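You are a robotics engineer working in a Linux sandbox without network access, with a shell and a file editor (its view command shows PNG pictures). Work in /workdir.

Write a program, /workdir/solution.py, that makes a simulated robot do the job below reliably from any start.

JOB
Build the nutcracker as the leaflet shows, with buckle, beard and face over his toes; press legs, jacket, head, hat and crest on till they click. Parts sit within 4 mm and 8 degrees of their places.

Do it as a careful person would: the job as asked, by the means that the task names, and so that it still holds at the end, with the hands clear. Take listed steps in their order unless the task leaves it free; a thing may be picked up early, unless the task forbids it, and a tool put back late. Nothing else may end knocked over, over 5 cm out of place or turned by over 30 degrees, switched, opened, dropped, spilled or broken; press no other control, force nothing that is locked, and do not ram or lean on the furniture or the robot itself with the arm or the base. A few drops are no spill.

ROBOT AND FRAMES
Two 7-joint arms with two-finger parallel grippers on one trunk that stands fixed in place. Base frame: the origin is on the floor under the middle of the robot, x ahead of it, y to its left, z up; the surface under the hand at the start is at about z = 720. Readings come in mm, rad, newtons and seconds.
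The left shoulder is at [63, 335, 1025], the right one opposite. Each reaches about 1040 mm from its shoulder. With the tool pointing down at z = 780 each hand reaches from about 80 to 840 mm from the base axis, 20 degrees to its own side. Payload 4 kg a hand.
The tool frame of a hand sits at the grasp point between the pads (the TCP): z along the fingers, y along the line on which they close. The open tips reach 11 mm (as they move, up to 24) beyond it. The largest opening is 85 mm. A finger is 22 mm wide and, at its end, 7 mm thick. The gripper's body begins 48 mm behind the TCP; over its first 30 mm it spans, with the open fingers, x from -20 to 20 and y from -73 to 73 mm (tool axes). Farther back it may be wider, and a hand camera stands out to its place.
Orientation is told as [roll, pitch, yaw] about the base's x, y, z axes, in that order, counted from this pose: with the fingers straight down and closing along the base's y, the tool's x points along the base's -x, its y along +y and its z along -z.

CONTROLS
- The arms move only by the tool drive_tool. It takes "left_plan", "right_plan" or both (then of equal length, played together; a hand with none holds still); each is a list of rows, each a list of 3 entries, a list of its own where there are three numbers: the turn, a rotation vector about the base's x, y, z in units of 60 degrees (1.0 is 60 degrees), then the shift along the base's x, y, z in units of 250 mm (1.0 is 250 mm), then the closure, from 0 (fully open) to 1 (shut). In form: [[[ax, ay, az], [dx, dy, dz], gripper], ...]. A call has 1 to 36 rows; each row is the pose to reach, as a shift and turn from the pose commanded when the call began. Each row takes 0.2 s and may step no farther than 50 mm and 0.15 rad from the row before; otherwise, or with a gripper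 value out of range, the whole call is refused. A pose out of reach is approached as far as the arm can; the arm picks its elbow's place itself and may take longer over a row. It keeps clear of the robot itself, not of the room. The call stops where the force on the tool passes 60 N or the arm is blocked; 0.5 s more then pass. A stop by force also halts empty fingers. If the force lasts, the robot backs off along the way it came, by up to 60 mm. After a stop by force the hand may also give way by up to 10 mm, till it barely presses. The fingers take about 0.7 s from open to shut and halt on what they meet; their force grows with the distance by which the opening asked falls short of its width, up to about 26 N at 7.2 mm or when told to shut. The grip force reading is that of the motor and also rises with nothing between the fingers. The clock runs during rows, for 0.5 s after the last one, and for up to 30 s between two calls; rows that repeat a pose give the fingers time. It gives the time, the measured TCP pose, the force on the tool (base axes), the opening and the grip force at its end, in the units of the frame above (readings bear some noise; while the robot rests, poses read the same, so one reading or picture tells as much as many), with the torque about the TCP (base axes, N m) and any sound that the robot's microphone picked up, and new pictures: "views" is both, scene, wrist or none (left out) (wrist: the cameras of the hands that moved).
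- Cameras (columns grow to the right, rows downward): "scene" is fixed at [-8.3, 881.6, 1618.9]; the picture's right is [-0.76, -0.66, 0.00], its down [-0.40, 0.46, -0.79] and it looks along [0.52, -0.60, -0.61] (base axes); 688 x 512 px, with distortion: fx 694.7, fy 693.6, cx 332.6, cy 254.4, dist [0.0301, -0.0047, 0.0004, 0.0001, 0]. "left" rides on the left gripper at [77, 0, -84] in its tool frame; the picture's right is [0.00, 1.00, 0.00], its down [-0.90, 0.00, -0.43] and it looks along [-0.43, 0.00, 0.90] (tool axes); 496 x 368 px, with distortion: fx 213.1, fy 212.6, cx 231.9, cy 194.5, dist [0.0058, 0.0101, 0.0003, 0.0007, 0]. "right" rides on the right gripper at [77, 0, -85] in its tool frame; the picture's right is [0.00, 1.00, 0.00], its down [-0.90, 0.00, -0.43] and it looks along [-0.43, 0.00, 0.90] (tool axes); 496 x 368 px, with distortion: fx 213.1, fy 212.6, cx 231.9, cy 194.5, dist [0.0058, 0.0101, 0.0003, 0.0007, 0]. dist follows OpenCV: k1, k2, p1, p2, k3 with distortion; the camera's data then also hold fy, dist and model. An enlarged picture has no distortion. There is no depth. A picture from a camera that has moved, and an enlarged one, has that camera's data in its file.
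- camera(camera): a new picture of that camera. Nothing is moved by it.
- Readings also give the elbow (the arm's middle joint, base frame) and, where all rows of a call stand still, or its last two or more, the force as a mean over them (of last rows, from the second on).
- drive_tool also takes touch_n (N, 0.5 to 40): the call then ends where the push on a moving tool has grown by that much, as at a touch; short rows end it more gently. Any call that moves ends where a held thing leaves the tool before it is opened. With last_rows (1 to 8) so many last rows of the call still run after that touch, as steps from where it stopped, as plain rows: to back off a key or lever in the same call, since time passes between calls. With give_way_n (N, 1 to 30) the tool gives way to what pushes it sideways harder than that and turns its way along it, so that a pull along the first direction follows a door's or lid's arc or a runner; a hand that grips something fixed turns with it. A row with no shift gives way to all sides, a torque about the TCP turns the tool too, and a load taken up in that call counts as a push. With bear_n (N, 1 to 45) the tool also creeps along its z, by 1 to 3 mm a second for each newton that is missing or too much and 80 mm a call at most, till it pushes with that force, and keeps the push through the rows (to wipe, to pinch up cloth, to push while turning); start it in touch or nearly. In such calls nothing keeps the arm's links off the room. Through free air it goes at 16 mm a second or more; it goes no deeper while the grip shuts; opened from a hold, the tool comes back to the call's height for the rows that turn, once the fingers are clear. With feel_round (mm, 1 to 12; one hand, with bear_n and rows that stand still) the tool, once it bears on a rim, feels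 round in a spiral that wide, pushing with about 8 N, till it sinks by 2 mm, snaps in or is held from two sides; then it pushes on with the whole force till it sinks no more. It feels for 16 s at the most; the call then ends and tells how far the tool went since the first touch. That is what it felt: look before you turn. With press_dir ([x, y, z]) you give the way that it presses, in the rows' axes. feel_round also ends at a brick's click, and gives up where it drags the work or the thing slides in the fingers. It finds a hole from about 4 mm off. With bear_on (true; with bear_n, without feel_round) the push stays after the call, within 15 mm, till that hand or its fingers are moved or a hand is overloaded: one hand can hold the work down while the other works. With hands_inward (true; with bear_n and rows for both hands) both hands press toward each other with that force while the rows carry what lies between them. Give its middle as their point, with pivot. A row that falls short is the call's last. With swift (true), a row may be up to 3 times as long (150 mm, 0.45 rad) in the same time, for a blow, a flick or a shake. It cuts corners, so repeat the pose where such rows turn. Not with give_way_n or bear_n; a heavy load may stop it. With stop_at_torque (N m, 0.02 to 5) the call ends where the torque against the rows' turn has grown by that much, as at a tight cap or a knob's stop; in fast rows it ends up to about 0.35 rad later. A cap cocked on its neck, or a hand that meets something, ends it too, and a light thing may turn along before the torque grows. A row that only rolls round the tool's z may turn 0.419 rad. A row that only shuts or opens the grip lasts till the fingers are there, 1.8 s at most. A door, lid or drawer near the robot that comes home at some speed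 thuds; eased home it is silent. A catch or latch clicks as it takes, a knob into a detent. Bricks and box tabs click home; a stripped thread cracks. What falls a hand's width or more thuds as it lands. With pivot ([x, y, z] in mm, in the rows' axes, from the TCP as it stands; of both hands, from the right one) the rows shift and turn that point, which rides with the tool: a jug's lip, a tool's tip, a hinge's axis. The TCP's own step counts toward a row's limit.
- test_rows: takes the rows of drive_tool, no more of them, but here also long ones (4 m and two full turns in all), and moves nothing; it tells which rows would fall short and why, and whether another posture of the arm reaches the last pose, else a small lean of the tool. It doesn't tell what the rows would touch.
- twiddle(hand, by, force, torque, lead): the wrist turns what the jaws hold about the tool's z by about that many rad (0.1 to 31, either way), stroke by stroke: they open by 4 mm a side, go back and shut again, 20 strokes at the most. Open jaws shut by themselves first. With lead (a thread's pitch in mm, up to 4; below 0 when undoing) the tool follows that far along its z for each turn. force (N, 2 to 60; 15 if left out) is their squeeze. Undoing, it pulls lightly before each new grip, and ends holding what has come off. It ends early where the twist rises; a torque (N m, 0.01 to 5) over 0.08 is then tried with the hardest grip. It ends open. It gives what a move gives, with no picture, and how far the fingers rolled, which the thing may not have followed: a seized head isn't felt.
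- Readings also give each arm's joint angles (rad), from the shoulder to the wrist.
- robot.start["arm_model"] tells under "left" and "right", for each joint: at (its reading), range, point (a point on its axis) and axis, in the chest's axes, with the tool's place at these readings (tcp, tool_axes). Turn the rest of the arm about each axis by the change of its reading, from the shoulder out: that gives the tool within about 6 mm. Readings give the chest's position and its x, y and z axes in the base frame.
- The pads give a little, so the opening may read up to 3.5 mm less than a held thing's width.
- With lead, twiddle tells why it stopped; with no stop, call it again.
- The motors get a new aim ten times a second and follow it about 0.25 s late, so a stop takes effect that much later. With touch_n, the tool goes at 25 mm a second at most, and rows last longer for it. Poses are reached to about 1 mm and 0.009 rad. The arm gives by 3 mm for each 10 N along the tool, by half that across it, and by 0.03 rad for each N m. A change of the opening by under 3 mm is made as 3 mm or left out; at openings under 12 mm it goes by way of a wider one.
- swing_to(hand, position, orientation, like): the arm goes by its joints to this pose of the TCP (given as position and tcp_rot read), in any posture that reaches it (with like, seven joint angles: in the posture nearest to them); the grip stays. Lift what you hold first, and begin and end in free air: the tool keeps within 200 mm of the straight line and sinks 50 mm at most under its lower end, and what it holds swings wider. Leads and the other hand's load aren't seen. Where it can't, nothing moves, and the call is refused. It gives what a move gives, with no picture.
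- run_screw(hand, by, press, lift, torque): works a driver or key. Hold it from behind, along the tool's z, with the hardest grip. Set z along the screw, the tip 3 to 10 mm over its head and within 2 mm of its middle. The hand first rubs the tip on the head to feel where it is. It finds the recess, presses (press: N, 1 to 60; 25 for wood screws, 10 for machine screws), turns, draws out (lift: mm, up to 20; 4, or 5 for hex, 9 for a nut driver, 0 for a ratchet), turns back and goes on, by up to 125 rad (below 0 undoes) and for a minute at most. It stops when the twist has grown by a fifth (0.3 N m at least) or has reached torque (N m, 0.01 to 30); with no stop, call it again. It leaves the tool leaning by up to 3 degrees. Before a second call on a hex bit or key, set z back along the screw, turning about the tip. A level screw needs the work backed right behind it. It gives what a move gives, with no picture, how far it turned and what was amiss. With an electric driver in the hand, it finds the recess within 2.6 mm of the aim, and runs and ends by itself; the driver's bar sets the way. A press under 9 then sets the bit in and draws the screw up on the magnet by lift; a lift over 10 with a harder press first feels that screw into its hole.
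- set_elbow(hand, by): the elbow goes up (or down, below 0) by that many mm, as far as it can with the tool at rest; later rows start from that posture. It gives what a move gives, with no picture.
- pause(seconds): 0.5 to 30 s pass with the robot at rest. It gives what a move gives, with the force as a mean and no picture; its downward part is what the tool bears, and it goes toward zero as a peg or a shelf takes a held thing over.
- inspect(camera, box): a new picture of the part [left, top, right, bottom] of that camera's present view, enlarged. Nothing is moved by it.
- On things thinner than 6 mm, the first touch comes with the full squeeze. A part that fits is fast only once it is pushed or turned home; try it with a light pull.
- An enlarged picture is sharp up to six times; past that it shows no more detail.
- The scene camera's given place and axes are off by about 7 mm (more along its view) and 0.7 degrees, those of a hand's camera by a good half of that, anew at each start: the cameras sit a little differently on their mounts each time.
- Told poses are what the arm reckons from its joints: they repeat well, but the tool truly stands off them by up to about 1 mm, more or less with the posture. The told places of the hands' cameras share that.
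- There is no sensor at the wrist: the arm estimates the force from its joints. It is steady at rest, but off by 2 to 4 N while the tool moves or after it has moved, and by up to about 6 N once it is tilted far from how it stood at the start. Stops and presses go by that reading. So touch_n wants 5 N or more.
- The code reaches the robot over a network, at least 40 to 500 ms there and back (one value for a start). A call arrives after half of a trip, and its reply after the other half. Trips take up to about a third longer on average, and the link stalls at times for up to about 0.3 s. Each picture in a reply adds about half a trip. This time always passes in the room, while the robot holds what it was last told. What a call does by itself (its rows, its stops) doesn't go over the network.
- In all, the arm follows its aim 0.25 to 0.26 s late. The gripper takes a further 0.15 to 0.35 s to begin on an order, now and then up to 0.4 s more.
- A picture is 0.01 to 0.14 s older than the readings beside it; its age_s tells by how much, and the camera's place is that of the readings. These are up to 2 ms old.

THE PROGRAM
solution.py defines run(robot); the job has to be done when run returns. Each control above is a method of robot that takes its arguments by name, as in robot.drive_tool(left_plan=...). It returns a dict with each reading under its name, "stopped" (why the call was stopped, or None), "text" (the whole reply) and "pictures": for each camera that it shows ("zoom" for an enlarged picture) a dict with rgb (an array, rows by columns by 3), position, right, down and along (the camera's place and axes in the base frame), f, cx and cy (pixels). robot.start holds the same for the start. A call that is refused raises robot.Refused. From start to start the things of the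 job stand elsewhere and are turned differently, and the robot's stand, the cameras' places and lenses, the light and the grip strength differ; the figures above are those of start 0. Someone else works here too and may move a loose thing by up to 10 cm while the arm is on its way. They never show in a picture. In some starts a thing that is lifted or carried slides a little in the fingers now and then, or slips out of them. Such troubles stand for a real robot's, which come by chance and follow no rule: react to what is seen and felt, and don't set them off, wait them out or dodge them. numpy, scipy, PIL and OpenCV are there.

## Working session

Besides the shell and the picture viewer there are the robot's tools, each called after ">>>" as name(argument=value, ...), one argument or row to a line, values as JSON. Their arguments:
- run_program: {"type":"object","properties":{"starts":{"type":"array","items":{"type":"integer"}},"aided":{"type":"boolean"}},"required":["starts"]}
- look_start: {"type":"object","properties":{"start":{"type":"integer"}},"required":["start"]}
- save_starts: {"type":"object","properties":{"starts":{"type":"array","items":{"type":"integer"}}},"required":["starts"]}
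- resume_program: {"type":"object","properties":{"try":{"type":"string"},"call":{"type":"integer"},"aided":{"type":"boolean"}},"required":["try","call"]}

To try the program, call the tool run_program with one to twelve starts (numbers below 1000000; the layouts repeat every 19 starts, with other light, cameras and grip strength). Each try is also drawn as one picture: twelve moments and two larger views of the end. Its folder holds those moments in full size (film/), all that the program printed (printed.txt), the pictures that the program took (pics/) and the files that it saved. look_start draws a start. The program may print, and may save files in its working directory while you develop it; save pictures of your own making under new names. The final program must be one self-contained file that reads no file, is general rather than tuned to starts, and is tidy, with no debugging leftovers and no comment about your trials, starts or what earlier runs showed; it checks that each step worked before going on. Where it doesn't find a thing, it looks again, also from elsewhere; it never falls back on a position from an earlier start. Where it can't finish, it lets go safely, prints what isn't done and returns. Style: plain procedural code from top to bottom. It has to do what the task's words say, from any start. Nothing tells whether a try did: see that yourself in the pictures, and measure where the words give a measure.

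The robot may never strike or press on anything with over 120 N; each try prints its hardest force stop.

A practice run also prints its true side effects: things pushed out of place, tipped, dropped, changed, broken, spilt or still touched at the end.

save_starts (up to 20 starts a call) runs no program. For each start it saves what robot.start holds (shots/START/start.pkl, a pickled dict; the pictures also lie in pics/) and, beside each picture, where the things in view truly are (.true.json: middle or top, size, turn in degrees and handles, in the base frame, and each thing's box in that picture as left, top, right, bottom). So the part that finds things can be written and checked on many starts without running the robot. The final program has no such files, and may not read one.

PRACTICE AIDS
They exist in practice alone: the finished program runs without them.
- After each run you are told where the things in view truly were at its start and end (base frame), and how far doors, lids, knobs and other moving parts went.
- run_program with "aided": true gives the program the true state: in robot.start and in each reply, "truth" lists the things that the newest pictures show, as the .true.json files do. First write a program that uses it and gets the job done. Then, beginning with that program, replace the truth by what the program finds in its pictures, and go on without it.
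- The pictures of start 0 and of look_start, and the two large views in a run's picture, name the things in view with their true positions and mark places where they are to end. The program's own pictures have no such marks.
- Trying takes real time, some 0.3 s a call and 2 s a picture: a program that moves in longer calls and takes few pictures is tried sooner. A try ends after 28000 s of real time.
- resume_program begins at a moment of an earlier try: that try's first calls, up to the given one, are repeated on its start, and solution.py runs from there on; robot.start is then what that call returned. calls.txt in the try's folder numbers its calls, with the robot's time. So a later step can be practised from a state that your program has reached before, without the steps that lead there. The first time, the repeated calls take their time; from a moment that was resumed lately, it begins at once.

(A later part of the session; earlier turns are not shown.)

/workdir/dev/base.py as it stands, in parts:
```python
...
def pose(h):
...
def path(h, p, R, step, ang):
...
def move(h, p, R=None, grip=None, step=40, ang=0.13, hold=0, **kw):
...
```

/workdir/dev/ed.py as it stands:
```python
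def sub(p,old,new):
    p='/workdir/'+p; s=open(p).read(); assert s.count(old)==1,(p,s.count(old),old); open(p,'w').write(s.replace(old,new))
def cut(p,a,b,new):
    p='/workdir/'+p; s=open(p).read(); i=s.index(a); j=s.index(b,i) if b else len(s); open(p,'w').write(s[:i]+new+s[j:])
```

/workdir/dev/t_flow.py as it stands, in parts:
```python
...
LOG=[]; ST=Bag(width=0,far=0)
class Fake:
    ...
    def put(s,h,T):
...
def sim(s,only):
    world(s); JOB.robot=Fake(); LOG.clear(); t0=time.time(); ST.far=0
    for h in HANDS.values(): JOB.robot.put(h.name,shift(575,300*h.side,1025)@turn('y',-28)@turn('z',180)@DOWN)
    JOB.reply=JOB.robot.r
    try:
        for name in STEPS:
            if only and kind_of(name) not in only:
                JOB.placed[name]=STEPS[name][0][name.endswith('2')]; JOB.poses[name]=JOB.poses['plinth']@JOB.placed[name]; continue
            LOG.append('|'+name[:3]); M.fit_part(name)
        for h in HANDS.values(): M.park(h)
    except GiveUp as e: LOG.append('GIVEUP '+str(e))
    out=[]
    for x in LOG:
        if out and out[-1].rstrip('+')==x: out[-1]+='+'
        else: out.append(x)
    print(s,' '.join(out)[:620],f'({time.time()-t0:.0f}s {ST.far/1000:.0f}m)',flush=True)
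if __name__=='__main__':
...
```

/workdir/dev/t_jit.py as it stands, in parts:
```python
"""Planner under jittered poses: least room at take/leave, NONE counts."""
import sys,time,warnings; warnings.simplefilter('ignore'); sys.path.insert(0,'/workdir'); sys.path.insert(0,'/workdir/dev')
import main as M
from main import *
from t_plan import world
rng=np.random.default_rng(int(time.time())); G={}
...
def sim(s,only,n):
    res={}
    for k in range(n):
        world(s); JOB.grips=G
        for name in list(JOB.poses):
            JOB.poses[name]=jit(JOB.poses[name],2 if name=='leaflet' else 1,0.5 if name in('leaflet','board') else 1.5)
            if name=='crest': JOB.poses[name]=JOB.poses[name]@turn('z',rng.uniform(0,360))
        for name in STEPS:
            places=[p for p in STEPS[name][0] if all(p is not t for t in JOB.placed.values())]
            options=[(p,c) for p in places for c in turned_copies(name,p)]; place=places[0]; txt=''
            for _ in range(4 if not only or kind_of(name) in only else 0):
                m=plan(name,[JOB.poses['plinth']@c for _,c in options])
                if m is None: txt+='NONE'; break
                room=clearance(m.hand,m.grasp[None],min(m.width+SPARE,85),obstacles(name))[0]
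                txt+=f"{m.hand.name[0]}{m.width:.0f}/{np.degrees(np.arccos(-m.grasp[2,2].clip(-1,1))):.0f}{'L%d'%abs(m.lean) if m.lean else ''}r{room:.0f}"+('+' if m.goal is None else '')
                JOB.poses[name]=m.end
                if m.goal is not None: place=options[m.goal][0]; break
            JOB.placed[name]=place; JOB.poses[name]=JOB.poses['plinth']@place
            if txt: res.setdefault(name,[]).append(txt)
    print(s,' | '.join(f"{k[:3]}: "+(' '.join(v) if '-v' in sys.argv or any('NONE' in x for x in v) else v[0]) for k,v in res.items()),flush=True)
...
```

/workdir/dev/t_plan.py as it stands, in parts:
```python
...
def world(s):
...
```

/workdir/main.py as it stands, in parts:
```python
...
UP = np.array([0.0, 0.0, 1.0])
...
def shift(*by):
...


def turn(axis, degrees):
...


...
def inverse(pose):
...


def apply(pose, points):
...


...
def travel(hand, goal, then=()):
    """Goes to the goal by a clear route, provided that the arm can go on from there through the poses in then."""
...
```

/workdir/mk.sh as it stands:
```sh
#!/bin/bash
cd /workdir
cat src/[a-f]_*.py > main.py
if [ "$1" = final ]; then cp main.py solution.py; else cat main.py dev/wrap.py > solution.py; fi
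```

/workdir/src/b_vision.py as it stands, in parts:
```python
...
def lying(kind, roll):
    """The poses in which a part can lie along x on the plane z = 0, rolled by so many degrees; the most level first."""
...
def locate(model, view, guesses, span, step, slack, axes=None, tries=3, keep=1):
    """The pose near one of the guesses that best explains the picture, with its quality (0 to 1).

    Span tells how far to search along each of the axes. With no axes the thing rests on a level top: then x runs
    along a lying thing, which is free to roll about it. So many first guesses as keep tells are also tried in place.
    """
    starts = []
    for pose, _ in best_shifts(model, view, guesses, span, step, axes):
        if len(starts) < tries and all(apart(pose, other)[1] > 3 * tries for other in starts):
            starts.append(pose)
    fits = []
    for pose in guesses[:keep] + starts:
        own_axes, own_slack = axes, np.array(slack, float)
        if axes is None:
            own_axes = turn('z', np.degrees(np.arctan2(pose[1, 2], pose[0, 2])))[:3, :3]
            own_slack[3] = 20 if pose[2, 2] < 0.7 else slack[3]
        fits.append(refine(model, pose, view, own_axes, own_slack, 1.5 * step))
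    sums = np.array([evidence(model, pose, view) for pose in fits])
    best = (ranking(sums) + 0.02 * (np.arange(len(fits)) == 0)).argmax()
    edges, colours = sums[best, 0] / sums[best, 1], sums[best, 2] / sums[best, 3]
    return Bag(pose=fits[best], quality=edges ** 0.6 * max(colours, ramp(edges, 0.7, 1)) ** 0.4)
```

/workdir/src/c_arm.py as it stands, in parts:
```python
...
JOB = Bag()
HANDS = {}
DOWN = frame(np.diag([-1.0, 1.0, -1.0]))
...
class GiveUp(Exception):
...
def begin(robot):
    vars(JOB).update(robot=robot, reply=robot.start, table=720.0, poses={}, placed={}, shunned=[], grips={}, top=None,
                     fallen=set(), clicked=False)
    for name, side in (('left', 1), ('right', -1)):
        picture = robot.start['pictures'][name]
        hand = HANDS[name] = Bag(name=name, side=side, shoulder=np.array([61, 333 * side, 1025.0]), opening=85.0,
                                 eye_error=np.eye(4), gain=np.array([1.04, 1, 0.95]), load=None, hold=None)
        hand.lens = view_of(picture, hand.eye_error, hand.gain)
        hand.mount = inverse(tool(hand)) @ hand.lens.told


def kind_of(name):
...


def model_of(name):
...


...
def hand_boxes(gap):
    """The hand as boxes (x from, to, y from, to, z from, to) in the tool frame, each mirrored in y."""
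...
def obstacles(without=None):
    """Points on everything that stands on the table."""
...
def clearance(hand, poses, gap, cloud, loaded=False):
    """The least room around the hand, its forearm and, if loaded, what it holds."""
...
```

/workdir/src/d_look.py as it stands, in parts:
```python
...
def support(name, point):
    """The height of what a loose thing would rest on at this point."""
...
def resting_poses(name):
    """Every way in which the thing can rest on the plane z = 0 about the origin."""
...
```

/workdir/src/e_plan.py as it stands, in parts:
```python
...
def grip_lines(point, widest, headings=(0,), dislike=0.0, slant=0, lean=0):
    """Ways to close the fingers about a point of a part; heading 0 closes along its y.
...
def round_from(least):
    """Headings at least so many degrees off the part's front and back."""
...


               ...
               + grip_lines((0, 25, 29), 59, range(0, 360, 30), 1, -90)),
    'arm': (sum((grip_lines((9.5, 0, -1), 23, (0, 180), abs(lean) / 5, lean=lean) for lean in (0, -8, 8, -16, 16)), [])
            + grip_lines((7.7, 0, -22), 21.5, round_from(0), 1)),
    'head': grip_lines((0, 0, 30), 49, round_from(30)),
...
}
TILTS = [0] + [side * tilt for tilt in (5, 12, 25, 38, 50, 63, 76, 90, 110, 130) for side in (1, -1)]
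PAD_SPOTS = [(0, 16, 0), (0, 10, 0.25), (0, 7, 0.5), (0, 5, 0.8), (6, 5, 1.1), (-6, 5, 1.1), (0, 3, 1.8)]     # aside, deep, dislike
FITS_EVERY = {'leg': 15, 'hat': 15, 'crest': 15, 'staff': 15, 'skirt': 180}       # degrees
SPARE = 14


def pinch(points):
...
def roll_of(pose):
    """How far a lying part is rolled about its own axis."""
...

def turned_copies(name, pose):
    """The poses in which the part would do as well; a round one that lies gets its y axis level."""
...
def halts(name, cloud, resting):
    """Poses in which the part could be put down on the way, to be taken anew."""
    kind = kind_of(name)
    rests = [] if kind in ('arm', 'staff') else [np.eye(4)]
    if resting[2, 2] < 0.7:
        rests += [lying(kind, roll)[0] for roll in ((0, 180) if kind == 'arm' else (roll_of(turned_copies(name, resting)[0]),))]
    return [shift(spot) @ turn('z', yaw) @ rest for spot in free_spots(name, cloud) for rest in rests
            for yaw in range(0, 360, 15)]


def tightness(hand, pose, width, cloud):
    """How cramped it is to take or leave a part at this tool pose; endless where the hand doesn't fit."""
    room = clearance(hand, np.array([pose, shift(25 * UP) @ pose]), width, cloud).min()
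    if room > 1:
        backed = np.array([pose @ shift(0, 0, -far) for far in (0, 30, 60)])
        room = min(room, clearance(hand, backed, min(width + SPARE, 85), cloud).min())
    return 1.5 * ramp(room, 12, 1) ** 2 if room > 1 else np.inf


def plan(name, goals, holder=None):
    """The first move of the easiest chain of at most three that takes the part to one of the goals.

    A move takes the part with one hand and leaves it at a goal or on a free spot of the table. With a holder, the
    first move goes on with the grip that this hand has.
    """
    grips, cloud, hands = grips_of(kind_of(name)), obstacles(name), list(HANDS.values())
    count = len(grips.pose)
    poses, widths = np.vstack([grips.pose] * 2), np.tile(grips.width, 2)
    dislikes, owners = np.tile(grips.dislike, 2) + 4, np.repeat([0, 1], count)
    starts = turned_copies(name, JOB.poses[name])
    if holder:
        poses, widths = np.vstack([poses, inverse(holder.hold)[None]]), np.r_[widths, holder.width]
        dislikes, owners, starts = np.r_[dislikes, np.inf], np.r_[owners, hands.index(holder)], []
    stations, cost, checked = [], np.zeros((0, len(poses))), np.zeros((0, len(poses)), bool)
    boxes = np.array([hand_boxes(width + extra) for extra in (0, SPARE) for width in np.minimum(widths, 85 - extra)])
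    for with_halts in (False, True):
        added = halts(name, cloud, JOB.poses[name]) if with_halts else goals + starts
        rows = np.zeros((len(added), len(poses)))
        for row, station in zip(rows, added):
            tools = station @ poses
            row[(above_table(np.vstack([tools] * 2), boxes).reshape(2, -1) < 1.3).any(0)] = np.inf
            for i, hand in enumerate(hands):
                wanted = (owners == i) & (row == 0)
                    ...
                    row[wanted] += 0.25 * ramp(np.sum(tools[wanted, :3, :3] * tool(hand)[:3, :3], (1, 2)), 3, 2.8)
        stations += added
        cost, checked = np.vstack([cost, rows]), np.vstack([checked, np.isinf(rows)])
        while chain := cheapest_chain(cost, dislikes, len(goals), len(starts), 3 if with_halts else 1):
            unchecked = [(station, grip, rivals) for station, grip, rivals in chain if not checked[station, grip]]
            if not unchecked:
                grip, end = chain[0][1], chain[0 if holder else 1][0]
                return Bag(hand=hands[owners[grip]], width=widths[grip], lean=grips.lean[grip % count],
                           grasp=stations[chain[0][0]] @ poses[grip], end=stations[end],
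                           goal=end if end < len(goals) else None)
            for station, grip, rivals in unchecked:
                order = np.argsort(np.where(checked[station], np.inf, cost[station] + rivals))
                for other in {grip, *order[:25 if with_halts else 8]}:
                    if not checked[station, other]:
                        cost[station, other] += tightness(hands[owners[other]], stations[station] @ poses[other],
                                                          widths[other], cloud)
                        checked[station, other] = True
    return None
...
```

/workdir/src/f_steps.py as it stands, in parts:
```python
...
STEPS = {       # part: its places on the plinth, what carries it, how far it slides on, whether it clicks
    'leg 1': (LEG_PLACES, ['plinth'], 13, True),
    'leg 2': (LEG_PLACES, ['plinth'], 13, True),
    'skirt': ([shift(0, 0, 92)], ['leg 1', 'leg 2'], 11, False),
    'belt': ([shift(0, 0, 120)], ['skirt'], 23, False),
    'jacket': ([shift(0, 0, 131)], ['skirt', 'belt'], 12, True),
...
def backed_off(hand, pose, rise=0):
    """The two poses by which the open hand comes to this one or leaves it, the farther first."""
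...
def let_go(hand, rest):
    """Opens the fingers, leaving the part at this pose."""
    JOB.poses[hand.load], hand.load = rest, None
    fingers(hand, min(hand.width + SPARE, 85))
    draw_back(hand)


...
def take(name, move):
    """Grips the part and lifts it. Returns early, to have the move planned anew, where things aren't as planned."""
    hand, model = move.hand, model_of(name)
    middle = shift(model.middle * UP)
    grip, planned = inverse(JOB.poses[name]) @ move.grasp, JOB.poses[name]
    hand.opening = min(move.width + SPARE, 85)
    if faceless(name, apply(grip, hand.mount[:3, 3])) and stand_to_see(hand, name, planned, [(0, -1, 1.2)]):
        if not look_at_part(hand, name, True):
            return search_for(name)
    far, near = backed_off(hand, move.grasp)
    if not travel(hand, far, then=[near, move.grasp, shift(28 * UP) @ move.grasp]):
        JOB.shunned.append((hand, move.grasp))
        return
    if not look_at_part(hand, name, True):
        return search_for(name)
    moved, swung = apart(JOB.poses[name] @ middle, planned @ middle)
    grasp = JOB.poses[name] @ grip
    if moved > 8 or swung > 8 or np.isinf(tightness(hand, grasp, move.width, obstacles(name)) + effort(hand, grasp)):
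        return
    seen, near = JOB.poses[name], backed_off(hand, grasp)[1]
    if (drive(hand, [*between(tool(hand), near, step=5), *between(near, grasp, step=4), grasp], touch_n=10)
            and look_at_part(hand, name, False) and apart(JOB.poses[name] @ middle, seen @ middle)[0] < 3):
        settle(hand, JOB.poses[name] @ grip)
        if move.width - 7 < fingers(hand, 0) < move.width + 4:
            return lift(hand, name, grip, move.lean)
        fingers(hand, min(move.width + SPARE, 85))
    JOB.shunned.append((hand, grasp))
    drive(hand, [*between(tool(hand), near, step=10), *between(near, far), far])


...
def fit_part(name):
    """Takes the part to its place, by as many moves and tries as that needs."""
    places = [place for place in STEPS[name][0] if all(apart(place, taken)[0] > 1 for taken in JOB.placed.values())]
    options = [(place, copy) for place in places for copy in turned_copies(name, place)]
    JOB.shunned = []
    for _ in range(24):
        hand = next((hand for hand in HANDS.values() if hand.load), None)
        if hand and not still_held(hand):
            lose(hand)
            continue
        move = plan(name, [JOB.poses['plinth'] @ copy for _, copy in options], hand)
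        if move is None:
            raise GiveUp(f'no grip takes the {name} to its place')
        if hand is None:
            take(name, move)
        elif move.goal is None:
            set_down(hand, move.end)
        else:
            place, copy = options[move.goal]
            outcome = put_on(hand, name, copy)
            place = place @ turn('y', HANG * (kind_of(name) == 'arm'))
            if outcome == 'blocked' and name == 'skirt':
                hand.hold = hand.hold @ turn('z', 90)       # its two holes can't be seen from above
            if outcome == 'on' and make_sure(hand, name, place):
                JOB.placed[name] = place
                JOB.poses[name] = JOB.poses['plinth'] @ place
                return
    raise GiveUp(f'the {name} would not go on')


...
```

```bash
cat /tmp/bash_jobs.1000/b4b0e2b3cac6/stdout | cut -c1-300
```

```text
0.7836972221218671 [1.8 1.5 1.1]
0.903701331185767 [ 1.1  1.2 -0.4]
0 ski: l18/0r32 | bel: l52/0r4 | jac: r67/37r14+l56/5r35 | arm: l22/3r8 | arm: l22/9r11 | hea: r48/12r15+l48/5r16 | hat: l56/25r14 | cre: r19/1r6 | sta: l9/50r40
1 ski: l18/12r33 | bel: l52/0r4 | jac: r58/26r37+r67/37r13 | arm: l22/2r8 | arm: l22/9r11 | hea: l48/38r13 | hat: l56/12r15 | cre: r19/2r6 | sta: l9/50r28
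2 ski: r18/0r32 | bel: l52/5r3 | jac: r67/24r15 | arm: l22/22r8 | arm: l22/3r8 | hea: r48/12r15 | hat: r56/12r15 | cre: r19/1r5 | sta: r9/76r22
3 ski: r18/12r27 | bel: l52/0r4 | jac: r56/12r34 | arm: l22/8L8r6 | arm: l22/12L8r5 | hea: r48/25r10 | hat: r56/12r15 | cre: r19/1r5 | sta: r9/50r12
4 ski: l18/12r30 | bel: l52/0r7 | jac: l66/5r22 | arm: l22/2r9 | arm: l22/9r6 | hea: r48/25r14 | hat: r56/38r14 | cre: r28/41r2+l19/1r5 | sta: r9/63r16
5 ski: l18/12r33 | bel: l52/0r7 | jac: r67/12r17+l56/0r20 | arm: l22/2r9 | arm: l22/2r6 | hea: l48/5r16 | hat: r56/38r14 | cre: r19/1r5 | sta: r9/50r16
6 ski: l18/0r30 | bel: l52/0r4 | jac: r67/37r13+l56/5r35 | arm: l22/3r7 | arm: l22/22r8 | hea: r48/25r13 | hat: r56/38r11 | cre: r19/1r6 | sta: l9/76r31
7 ski: r18/25r33 | bel: l52/0r5 | jac: r67/37r13+l56/12r34 | arm: l22/3r7 | arm: l22/22r8 | hea: r48/25r13 | hat: r56/38r13 | cre: r19/12r4 | sta: l9/50r29
8 ski: r18/38r13 | bel: l52/0r5 | jac: r67/24r15+l56/12r34 | arm: l22/2r10 | arm: l22/9r10 | hea: r48/25r14 | hat: l56/12r16 | cre: r19/2r5 | sta: l9/50r28
9 ski: r18/12r32 | bel: l52/0r6 | jac: r67/37r13+l56/5r15 | arm: l22/3r10 | arm: l22/22r8 | hea: l48/12r16 | hat: r56/25r14 | cre: r19/2r5 | sta: l9/50r28
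10 ski: l18/5r33 | bel: l52/0r6 | jac: r67/23r15+l67/37r12 | arm: l22/3r10 | arm: l22/22r7 | hea: r48/25r13 | hat: l56/12r15 | cre: r28/15r3+r19/1r5 | sta: l9/50r28
11 ski: l18/12r32 | bel: l52/0r7 | jac: l67/49r12 | arm: l22/2r10 | arm: l22/9r8 | hea: l48/38r12 | hat: r56/38r13 | cre: r19/12r3 | sta: l9/50r29
12 ski: l18/12r32 | bel: l52/0r4 | jac: r67/5r12 | arm: l22/22r8 | arm: l22/8r6 | hea: r48/25r13 | hat: r56/25r14 | cre: r19/21r4+r19/1r5 | sta: l9/50r28
13 ski: r18/12r32 | bel: l52/0r4 | jac: r67/12r13+l56/25r19 | arm: l22/9r8 | arm: l22/8r6 | hea: r48/25r13 | hat: l56/25r14 | cre: r19/15r1 | sta: l9/50r28
14 ski: r18/12r32 | bel: l52/0r4 | jac: r67/12r17 | arm: l22/3r7 | arm: l22/22r11 | hea: r48/25r14 | hat: r56/38r14 | cre: r19/12r4 | sta: l9/50r29
15 ski: r18/12r32 | bel: l52/0r5 | jac: r67/24r15 | arm: NONE l22/16L16r4 l22/16L16r5 | arm: l22/18L16r7 | hea: r48/12r15 | hat: l56/12r15 | cre: r19/1r6 | sta: l9/50r29
16 ski: l18/0r32 | bel: l52/0r6 | jac: r67/37r13+l56/0r34 | arm: l22/3r10 | arm: l22/22r8 | hea: l48/12r14 | hat: r56/38r17 | cre: l19/1r5 | sta: l9/50r29
17 ski: l18/12r32 | bel: l52/0r6 | jac: l56/12r33 | arm: l22/3r10 | arm: l22/9r9 | hea: r48/25r12 | hat: r56/38r17 | cre: r19/21r4+r19/1r5 | sta: l9/50r29
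18 ski: l18/0r32 | bel: l52/0r3 | jac: l67/24r15 | arm: l22/16L16r4 | arm: l22/18L16r4 NONE l22/18L16r6 | hea: r48/38r12 | hat: r56/38r12 | cre: r19/1r5 | sta: l9/63r31
```

```bash
cd /workdir && python3 - <<'E'
import sys; sys.path.insert(0,'dev')
from ed import *
sub('src/e_plan.py',"for lean in (0, -8, 8, -16, 16)), [])","for lean in (0, -8, 8, -12, 12, -16, 16, -20, 20)), [])")
cut('src/e_plan.py','def tightness','def plan','''def tightness(hand, pose, width, cloud):
    """How cramped it is to take or leave a part at this tool pose; endless where the hand doesn't fit."""
    least = -2 if JOB.cramped else 1
    room = clearance(hand, np.array([pose, shift(25 * UP) @ pose]), width, cloud).min()
    if room > least:
        backed = np.array([pose @ shift(0, 0, -far) for far in (0, 30, 60)])
        room = min(room, clearance(hand, backed, opening_for(width), cloud).min())
    return 1.5 * (max(12 - room, 0) / 11) ** 2 + max(1 - room, 0) if room > least else np.inf


''')
sub('src/e_plan.py',"""SPARE = 14

""","""

def opening_for(width):
    return np.minimum(width + (9 if JOB.cramped else 14), 85)

""")
sub('src/e_plan.py',"boxes = np.array([hand_boxes(width + extra) for extra in (0, SPARE) for width in np.minimum(widths, 85 - extra)])","boxes = np.array([hand_boxes(gap) for gap in np.r_[widths, opening_for(widths)]])")
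sub('src/c_arm.py',"fallen=set(),","fallen=set(), cramped=False,")
s=open('src/f_steps.py').read().replace("min(hand.width + SPARE, 85)","opening_for(hand.width)").replace("min(move.width + SPARE, 85)","opening_for(move.width)"); open('src/f_steps.py','w').write(s)
sub('src/f_steps.py',"""        if move is None:
            raise GiveUp(f'no grip takes the {name} to its place')
        if hand is None:
""","""        if move is None:
            if JOB.cramped and not JOB.shunned:
                raise GiveUp(f'no grip takes the {name} to its place')
            JOB.shunned, JOB.cramped = [], True
        elif hand is None:
""")
sub('src/f_steps.py',"    JOB.shunned = []\n    for _ in range(24)","    JOB.shunned, JOB.cramped = [], False\n    for _ in range(24)")
for f in ('t_jit','t_plan','t_state'):
    s=open(f'dev/{f}.py').read().replace("from main import *","from main import *\nSPARE=14"); open(f'dev/{f}.py','w').write(s)
sub('dev/t_jit.py',"                if m is None: txt","                if m is None: JOB.cramped=True; txt+='C'; m=plan(name,[JOB.poses['plinth']@c for _,c in options]); JOB.cramped=False\n                if m is None: txt")
E
./mk.sh; cat > dev/t_fall.py <<'E'
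"""Flow for parts that have fallen near where they were lifted."""
import sys; sys.path.insert(0,'/workdir/dev')
from t_flow import *
import t_flow
rng=np.random.default_rng(int(sys.argv[1])); G={}
for k in range(int(sys.argv[2])):
  for name in sys.argv[3:]:
    name=name.replace('_',' '); s=rng.integers(19); world(s); JOB.grips=G; JOB.robot=Fake(); LOG.clear(); t0=time.time()
    for h in HANDS.values(): JOB.robot.put(h.name,shift(575,300*h.side,1025)@turn('y',-28)@turn('z',180)@DOWN)
    JOB.reply=JOB.robot.r
    for n in STEPS:
        if n==name: break
        JOB.placed[n]=STEPS[n][0][n.endswith('2')]; JOB.poses[n]=JOB.poses['plinth']@JOB.placed[n]
    JOB.fallen.add(name); R=[r for r in resting_poses(name) if r[2,2]<0.7 and (kind_of(name)!='arm' or abs(r[2,1])>0.9)]; cloud=obstacles(name); m=model_of(name)
    while True:
        p=JOB.poses[name][:3,3]+np.r_[rng.normal(-15,45),rng.normal(0,45),0]; p[2]=support(name,p); T=shift(p)@R[rng.integers(len(R))]
        pts=apply(T,m.skin[::5])
        if cloud.tree.query(pts[pts[:,2]>p[2]+6])[0].min()>5 and all(support(name,q)==p[2] for q in pts[::9]): break
    JOB.poses[name]=T
    try: M.fit_part(name); r='ok'
    except GiveUp as e: r='GIVEUP '+str(e)[:8]
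    print(s,name,p,'pitch %.0f'%-np.degrees(np.arcsin(T[2,2])),r,' '.join(LOG)[:120],f'{time.time()-t0:.0f}s',flush=True)
E
export OMP_NUM_THREADS=1; timeout 560 python3 dev/t_fall.py 1 6 leg_1 arm_1 staff > /tmp/o1.txt 2>&1 & timeout 560 python3 dev/t_fall.py 2 4 skirt head hat jacket arm_2 > /tmp/o2.txt 2>&1; wait; sort -k2 /tmp/o1.txt /tmp/o2.txt
```

```text
2 arm 1 [649. 298. 741.] pitch -1 GIVEUP no grip   2s
11 arm 1 [664. 461. 741.] pitch -1 GIVEUP no grip   3s
13 arm 1 [691. 374. 741.] pitch -1 GIVEUP no grip   2s
13 arm 1 [696. 344. 741.] pitch -1 GIVEUP no grip   1s
16 arm 1 [699. 396. 741.] pitch -1 GIVEUP no grip   2s
8 arm 1 [713. 398. 741.] pitch -1 GIVEUP no grip   6s
1 arm 2 [672. 462. 741.] pitch -1 GIVEUP no grip   3s
14 arm 2 [685. 390. 741.] pitch -1 GIVEUP no grip   2s
14 arm 2 [689. 327. 741.] pitch -1 GIVEUP no grip   6s
10 arm 2 [713. 468. 741.] pitch -1 GIVEUP no grip   2s
15 hat [ 631. -133.  720.] pitch 70 GIVEUP no grip  r55/68h 4s
18 hat [ 801. -234.  720.] pitch -3 ok r56/28 1s
11 hat [ 860. -261.  720.] pitch 70 GIVEUP no grip  r55/68h 3s
8 hat [561. -45. 720.] pitch 70 ok r55/71 1s
9 head [ 580. -146.  720.] pitch -1 ok r48/39 1s
8 head [ 678. -263.  720.] pitch -1 ok r48/14 6s
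10 head [ 708. -245.  720.] pitch 59 ok r48/39h l48/27 8s
4 head [ 739. -263.  720.] pitch 60 ok r48/60 1s
3 jacket [ 601. -219.  720.] pitch 44 ok r56/27h r56/59h r56/12 18s
16 jacket [ 626. -394.  720.] pitch 6 ok r56/25 1s
6 jacket [ 712. -159.  720.] pitch -11 ok r56/8 1s
4 jacket [549. -49. 720.] pitch -3 ok l68/32 1s
7 leg 1 [481. 339. 720.] pitch -1 ok r25/50 1s
8 leg 1 [509. 398. 720.] pitch -1 ok l25/29 2s
10 leg 1 [534. 369. 720.] pitch -1 ok l25/12 1s
10 leg 1 [536. 427. 720.] pitch -1 ok l25/29 3s
4 leg 1 [537. 310. 720.] pitch -1 ok l25/26 1s
15 leg 1 [589. 371. 720.] pitch -1 ok l25/26 1s
15 skirt [ 726. -456.  720.] pitch 36 ok r58/52 8s
12 skirt [589. 256. 720.] pitch 11 ok l58/25 2s
18 skirt [611.  14. 720.] pitch 36 ok l58/37 2s
16 skirt [624.  13. 720.] pitch 11 ok l58/11 2s
1 staff [469. 393. 720.] pitch -1 ok l9/12 3s
14 staff [597. 544. 720.] pitch -1 ok l9/12 1s
8 staff [603. 422. 741.] pitch -1 ok l9/12 13s
4 staff [649. 441. 741.] pitch -1 ok l9/12 10s
7 staff [658. 379. 741.] pitch -1 ok l9/1 14s
6 staff [696. 463. 741.] pitch -1 ok l9/1h r9/1 42s
```

```bash
cd /workdir && python3 - <<'E'
import sys; sys.path.insert(0,'dev')
from ed import *
cut('src/e_plan.py',"    rests = [] if kind in ('arm', 'staff') else [np.eye(4)]","    return [shift(spot)","""    rests = [] if kind in ('arm', 'staff') else [np.eye(4)]
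    if kind == 'arm' and resting[2, 2] < 0.7:
        rests += [shift(0, 0, 6.2) @ turn('y', 180), lying(kind, 0)[0], lying(kind, 180)[0]]
    elif resting[2, 2] < 0.7:
        rests += lying(kind, roll_of(turned_copies(name, resting)[0]))[:1]
""")
sub('src/e_plan.py',"""                           grasp=stations[chain[0][0]] @ poses[grip], end=stations[end],
                           goal=end if end < len(goals) else None)""","""                           start=stations[chain[0][0]], grip=poses[grip], end=stations[end],
                           goal=end if end < len(goals) else None)""")
sub('src/b_vision.py',"20 if pose[2, 2] < 0.7 else","20 if abs(pose[2, 2]) < 0.7 else")
sub('src/f_steps.py',"""    grip, planned = inverse(JOB.poses[name]) @ move.grasp, JOB.poses[name]
""","""    grip, planned = move.grip, move.start
    grasp, JOB.poses[name] = planned @ grip, planned
""")
sub('src/f_steps.py',"""    far, near = backed_off(hand, move.grasp)
    if not travel(hand, far, then=[near, move.grasp, shift(28 * UP) @ move.grasp]):
        JOB.shunned.append((hand, move.grasp))
        return
""","""    far, near = backed_off(hand, grasp)
    if not travel(hand, far, then=[near, grasp, shift(28 * UP) @ grasp]):
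        return JOB.shunned.append((hand, grasp))
""")
import re
for f in ('t_jit','t_plan','t_flow','wrap'):
    s=open(f'dev/{f}.py').read(); s=re.sub(r'\b([mr])\.grasp',r'(\1.start@\1.grip)',s); open(f'dev/{f}.py','w').write(s)
E
./mk.sh; export OMP_NUM_THREADS=1; timeout 500 python3 dev/t_fall.py 1 8 arm_1 > /tmp/o1.txt 2>&1 & timeout 500 python3 dev/t_fall.py 2 5 hat arm_2 > /tmp/o2.txt 2>&1; wait; sort -k2 /tmp/o1.txt /tmp/o2.txt
```

```text
8 arm 1 [650. 409. 741.] pitch -1 GIVEUP no grip   5s
1 arm 1 [654. 429. 741.] pitch -1 ok l20/50h r20/50h r22/11 see34 54s
8 arm 1 [666. 438. 741.] pitch -1 GIVEUP no grip   10s
8 arm 1 [676. 439. 741.] pitch -1 GIVEUP no grip   5s
8 arm 1 [713. 398. 741.] pitch -1 GIVEUP no grip   5s
9 arm 1 [735. 382. 741.] pitch -1 GIVEUP no grip   6s
15 arm 1 [768. 282. 741.] pitch -1 GIVEUP no grip   4s
12 arm 1 [874. 316. 720.] pitch -1 GIVEUP no grip   2s
8 arm 2 [655. 471. 741.] pitch -1 GIVEUP no grip   7s
6 arm 2 [716. 508. 741.] pitch -1 GIVEUP no grip   5s
13 arm 2 [726. 410. 741.] pitch -1 GIVEUP no grip   2s
16 arm 2 [734. 421. 741.] pitch -1 GIVEUP no grip   6s
12 arm 2 [860. 442. 720.] pitch -1 GIVEUP no grip   2s
15 hat [ 595. -139.  720.] pitch -3 ok l56/37 2s
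9 hat [ 626. -184.  720.] pitch -3 ok r56/24 1s
15 hat [ 631. -133.  720.] pitch 70 ok r55/68h r56/37 8s
18 hat [ 756. -245.  720.] pitch -3 ok r56/37 1s
14 hat [ 811. -306.  720.] pitch -3 ok r56/37 1s
```

```bash
cd /workdir && python3 - <<'E'
import sys; sys.path.insert(0,'dev')
from ed import *
sub('src/e_plan.py',"+ grip_lines((7.7, 0, -22), 21.5, round_from(0), 1)),","+ grip_lines((7.7, 0, -20), 21.5, (0, 180), 1) + grip_lines((7.7, 0, -38), 21.5, round_from(0), 2)),")
sub('src/e_plan.py',"76, 90, 110, 130)","76, 90, 102, 115, 130)")
E
./mk.sh; export OMP_NUM_THREADS=1; timeout 500 python3 dev/t_fall.py 1 8 arm_1 > /tmp/o1.txt 2>&1 & timeout 500 python3 dev/t_fall.py 2 6 arm_2 > /tmp/o2.txt 2>&1; wait; sort -k2 /tmp/o1.txt /tmp/o2.txt
```

```text
8 arm 1 [650. 409. 741.] pitch -1 ok l19/41h r21/50h l22/24 see30 26s
1 arm 1 [654. 429. 741.] pitch -1 ok l19/41h l20/50h r22/11 see34 54s
8 arm 1 [666. 438. 741.] pitch -1 ok l19/44h l21/50h Xtake l21/65h Xtake l21/50h Xtake l21/65h Xtake l21/50h Xtake l21/65h Xtake l19/50h r21/50h l22/24 see30 118s
8 arm 1 [676. 439. 741.] pitch -1 ok l19/20h r21/50h l22/24 see30 25s
8 arm 1 [713. 398. 741.] pitch -1 ok l19/39h r21/50h l22/24 see30 32s
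9 arm 1 [735. 382. 741.] pitch -1 GIVEUP no grip   15s
15 arm 1 [768. 282. 741.] pitch -1 GIVEUP no grip   11s
12 arm 1 [874. 316. 720.] pitch -1 GIVEUP no grip   4s
13 arm 2 [692. 410. 741.] pitch -1 ok l19/20h r21/50h l22/11 see34 14s
2 arm 2 [727. 335. 741.] pitch -1 ok l19/44h r20/50h r22/63 see34 48s
3 arm 2 [732. 303. 741.] pitch -1 ok l19/20h l21/50h r22/24 see26 42s
15 arm 2 [803. 359. 741.] pitch -1 GIVEUP no grip   5s
2 arm 2 [848. 347. 720.] pitch -1 GIVEUP no grip   5s
15 arm 2 [929. 264. 720.] pitch -1 GIVEUP no grip   10s
```

>>> run_program(
  starts=[4,5,10,15],
  aided=true,
)

```text
start 4: the program ran to its end; ended at 803 s after 444 calls; force stops 0; side effects: none; picture: runs/020_start4/film.png
truly, at the start (base frame, mm): nutcracker plinth middle [679.0, 127.0, 738.0], turned 82.0 degrees; coat skirt middle [682.0, -10.0, 746.0], turned -165.0 degrees; buckled belt middle [682.0, 457.0, 746.0], turned -85.0 degrees; sleeved arm middle [761.0, 388.0, 795.0], turned -85.0 degrees; sleeved arm middle [755.0, 451.0, 795.0], turned 95.0 degrees; parade staff middle [624.0, 447.0, 810.0], turned -85.0 degrees; booted leg middle [604.0, 344.0, 780.0], turned -85.0 degrees; booted leg middle [664.0, 350.0, 780.0], turned -85.0 degrees; braided jacket middle [592.0, -128.0, 747.0], turned -118.0 degrees; painted head middle [818.0, -272.0, 746.0], turned 3.0 degrees; tall hat middle [689.0, -169.0, 744.0], turned 83.0 degrees; hat crest middle [879.0, -201.0, 729.0], turned -175.0 degrees; nutcracker leaflet middle [860.0, 60.0, 853.0], turned -86.0 degrees; nutcracker parts board middle [683.0, 412.0, 775.0], turned -85.0 degrees
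truly, at the end (base frame, mm): nutcracker plinth middle [679.0, 127.0, 738.0], turned 82.0 degrees; coat skirt middle [680.0, 127.0, 838.0], turned -99.0 degrees; buckled belt middle [681.0, 127.0, 846.0], turned 81.0 degrees; sleeved arm middle [685.0, 158.0, 874.0], turned 81.0 degrees; sleeved arm middle [675.0, 96.0, 874.0], turned -99.0 degrees; parade staff middle [624.0, 447.0, 810.0], turned -85.0 degrees; booted leg middle [681.0, 141.0, 784.0], turned 171.0 degrees; booted leg middle [677.0, 113.0, 784.0], turned -84.0 degrees; braided jacket middle [675.0, 128.0, 890.0], turned 81.0 degrees; painted head middle [683.0, 127.0, 944.0], turned 80.0 degrees; tall hat middle [680.0, 127.0, 984.0], turned -2.0 degrees; hat crest middle [645.0, -174.0, 729.0], turned 135.0 degrees; nutcracker parts board middle [683.0, 412.0, 775.0], turned -85.0 degrees
Stopped: no grip takes the crest to its place. Not done: crest, staff.

start 5: the program ran to its end; ended at 694 s after 400 calls; force stops 0; side effects: none; picture: runs/020_start5/film.png
truly, at the start (base frame, mm): nutcracker plinth middle [653.0, 155.0, 738.0], turned 93.0 degrees; coat skirt middle [707.0, -48.0, 746.0], turned -92.0 degrees; buckled belt middle [664.0, 387.0, 746.0], turned -90.0 degrees; sleeved arm middle [735.0, 311.0, 795.0], turned -90.0 degrees; sleeved arm middle [735.0, 374.0, 795.0], turned 90.0 degrees; parade staff middle [605.0, 383.0, 810.0], turned -90.0 degrees; booted leg middle [575.0, 283.0, 780.0], turned -90.0 degrees; booted leg middle [635.0, 282.0, 780.0], turned -90.0 degrees; braided jacket middle [621.0, -408.0, 747.0], turned -157.0 degrees; painted head middle [624.0, -92.0, 746.0], turned -108.0 degrees; tall hat middle [798.0, -313.0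, 744.0], turned 137.0 degrees; hat crest middle [675.0, -292.0, 729.0], turned 64.0 degrees; nutcracker parts board middle [660.0, 342.0, 775.0], turned -90.0 degrees
truly, at the end (base frame, mm): nutcracker plinth middle [654.0, 155.0, 738.0], turned 93.0 degrees; coat skirt middle [654.0, 155.0, 838.0], turned -87.0 degrees; buckled belt middle [655.0, 155.0, 846.0], turned 93.0 degrees; sleeved arm middle [653.0, 187.0, 874.0], turned 93.0 degrees; sleeved arm middle [656.0, 124.0, 874.0], turned -87.0 degrees; parade staff middle [684.0, 109.0, 812.0], turned -74.0 degrees; booted leg middle [653.0, 169.0, 784.0], turned -178.0 degrees; booted leg middle [654.0, 140.0, 784.0], turned -86.0 degrees; braided jacket middle [649.0, 155.0, 890.0], turned 93.0 degrees; painted head middle [657.0, 155.0, 944.0], turned 93.0 degrees; tall hat middle [654.0, 155.0, 984.0], turned -177.0 degrees; nutcracker parts board middle [660.0, 342.0, 775.0], turned -90.0 degrees
The nutcracker is built.

start 10: the program ran to its end; ended at 868 s after 470 calls; force stops 0; side effects: nc staff on the floor; picture: runs/020_start10/film.png
truly, at the start (base frame, mm): nutcracker plinth middle [646.0, 93.0, 738.0], turned 68.0 degrees; coat skirt middle [570.0, -130.0, 746.0], turned -141.0 degrees; buckled belt middle [691.0, 488.0, 746.0], turned -92.0 degrees; sleeved arm middle [759.0, 409.0, 795.0], turned -92.0 degrees; sleeved arm middle [762.0, 472.0, 795.0], turned 88.0 degrees; parade staff middle [632.0, 485.0, 810.0], turned -92.0 degrees; booted leg middle [598.0, 386.0, 780.0], turned -92.0 degrees; booted leg middle [658.0, 384.0, 780.0], turned -92.0 degrees; braided jacket middle [874.0, -242.0, 747.0], turned -126.0 degrees; painted head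 middle [668.0, -250.0, 746.0], turned -44.0 degrees; tall hat middle [681.0, -75.0, 744.0], turned 28.0 degrees; hat crest middle [806.0, -181.0, 729.0], turned 100.0 degrees; nutcracker parts board middle [686.0, 443.0, 775.0], turned -92.0 degrees
truly, at the end (base frame, mm): nutcracker plinth middle [646.0, 93.0, 738.0], turned 67.0 degrees; coat skirt middle [646.0, 93.0, 838.0], turned -112.0 degrees; buckled belt middle [647.0, 93.0, 846.0], turned 68.0 degrees; sleeved arm middle [658.0, 122.0, 874.0], turned 68.0 degrees; sleeved arm middle [634.0, 64.0, 874.0], turned -112.0 degrees; parade staff middle [317.0, 266.0, 7.0], turned -106.0 degrees; booted leg middle [652.0, 106.0, 784.0], turned 157.0 degrees; booted leg middle [640.0, 79.0, 784.0], turned -97.0 degrees; braided jacket middle [641.0, 95.0, 890.0], turned 68.0 degrees; painted head middle [649.0, 92.0, 944.0], turned 69.0 degrees; tall hat middle [646.0, 93.0, 984.0], turned 64.0 degrees; hat crest middle [646.0, 93.0, 1013.0], turned -45.0 degrees; nutcracker parts board middle [686.0, 443.0, 775.0], turned -92.0 degrees
solution.py:1711: UserWarning: Gimbal lock detected. Setting third angle to zero since it is not possible to uniquely determine all angles.
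  if show is not None: _log('=', name, show(r, *a, **k))
The arm 2 slipped out of the left hand.
Stopped: the staff is nowhere to be seen. Not done: staff.

start 15: the program ran to its end; ended at 914 s after 588 calls; force stops 0; side effects: none; picture: runs/020_start15/film.png
truly, at the start (base frame, mm): nutcracker plinth middle [627.0, 18.0, 738.0], turned -117.0 degrees; coat skirt middle [765.0, -437.0, 746.0], turned 30.0 degrees; buckled belt middle [786.0, 368.0, 746.0], turned -106.0 degrees; sleeved arm middle [833.0, 275.0, 795.0], turned -106.0 degrees; sleeved arm middle [851.0, 336.0, 795.0], turned 74.0 degrees; parade staff middle [728.0, 380.0, 810.0], turned -106.0 degrees; booted leg middle [672.0, 292.0, 780.0], turned -106.0 degrees; booted leg middle [729.0, 275.0, 780.0], turned -106.0 degrees; braided jacket middle [586.0, -237.0, 747.0], turned 119.0 degrees; painted head middle [683.0, -338.0, 746.0], turned -18.0 degrees; tall hat middle [634.0, -120.0, 744.0], turned -62.0 degrees; hat crest middle [704.0, -118.0, 729.0], turned -76.0 degrees; nutcracker parts board middle [770.0, 326.0, 775.0], turned -106.0 degrees
truly, at the end (base frame, mm): nutcracker plinth middle [633.0, 33.0, 738.0], turned -128.0 degrees; coat skirt middle [729.0, -81.0, 761.0], turned -9.0 degrees; buckled belt middle [728.0, -90.0, 761.0], turned 171.0 degrees; sleeved arm middle [692.0, -113.0, 770.0], turned 168.0 degrees; sleeved arm middle [750.0, -123.0, 740.0], turned -11.0 degrees; parade staff middle [702.0, -81.0, 727.0], turned -26.0 degrees; booted leg middle [624.0, 21.0, 784.0], turned 159.0 degrees; booted leg middle [642.0, 44.0, 784.0], turned -158.0 degrees; braided jacket middle [716.0, -131.0, 751.0], turned 171.0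 degrees; painted head middle [708.0, -186.0, 754.0], turned 170.0 degrees; tall hat middle [699.0, -225.0, 748.0], turned 168.0 degrees; hat crest middle [693.0, -254.0, 747.0], turned 169.0 degrees
Stopped: the staff would not go on. Not done: staff.
```

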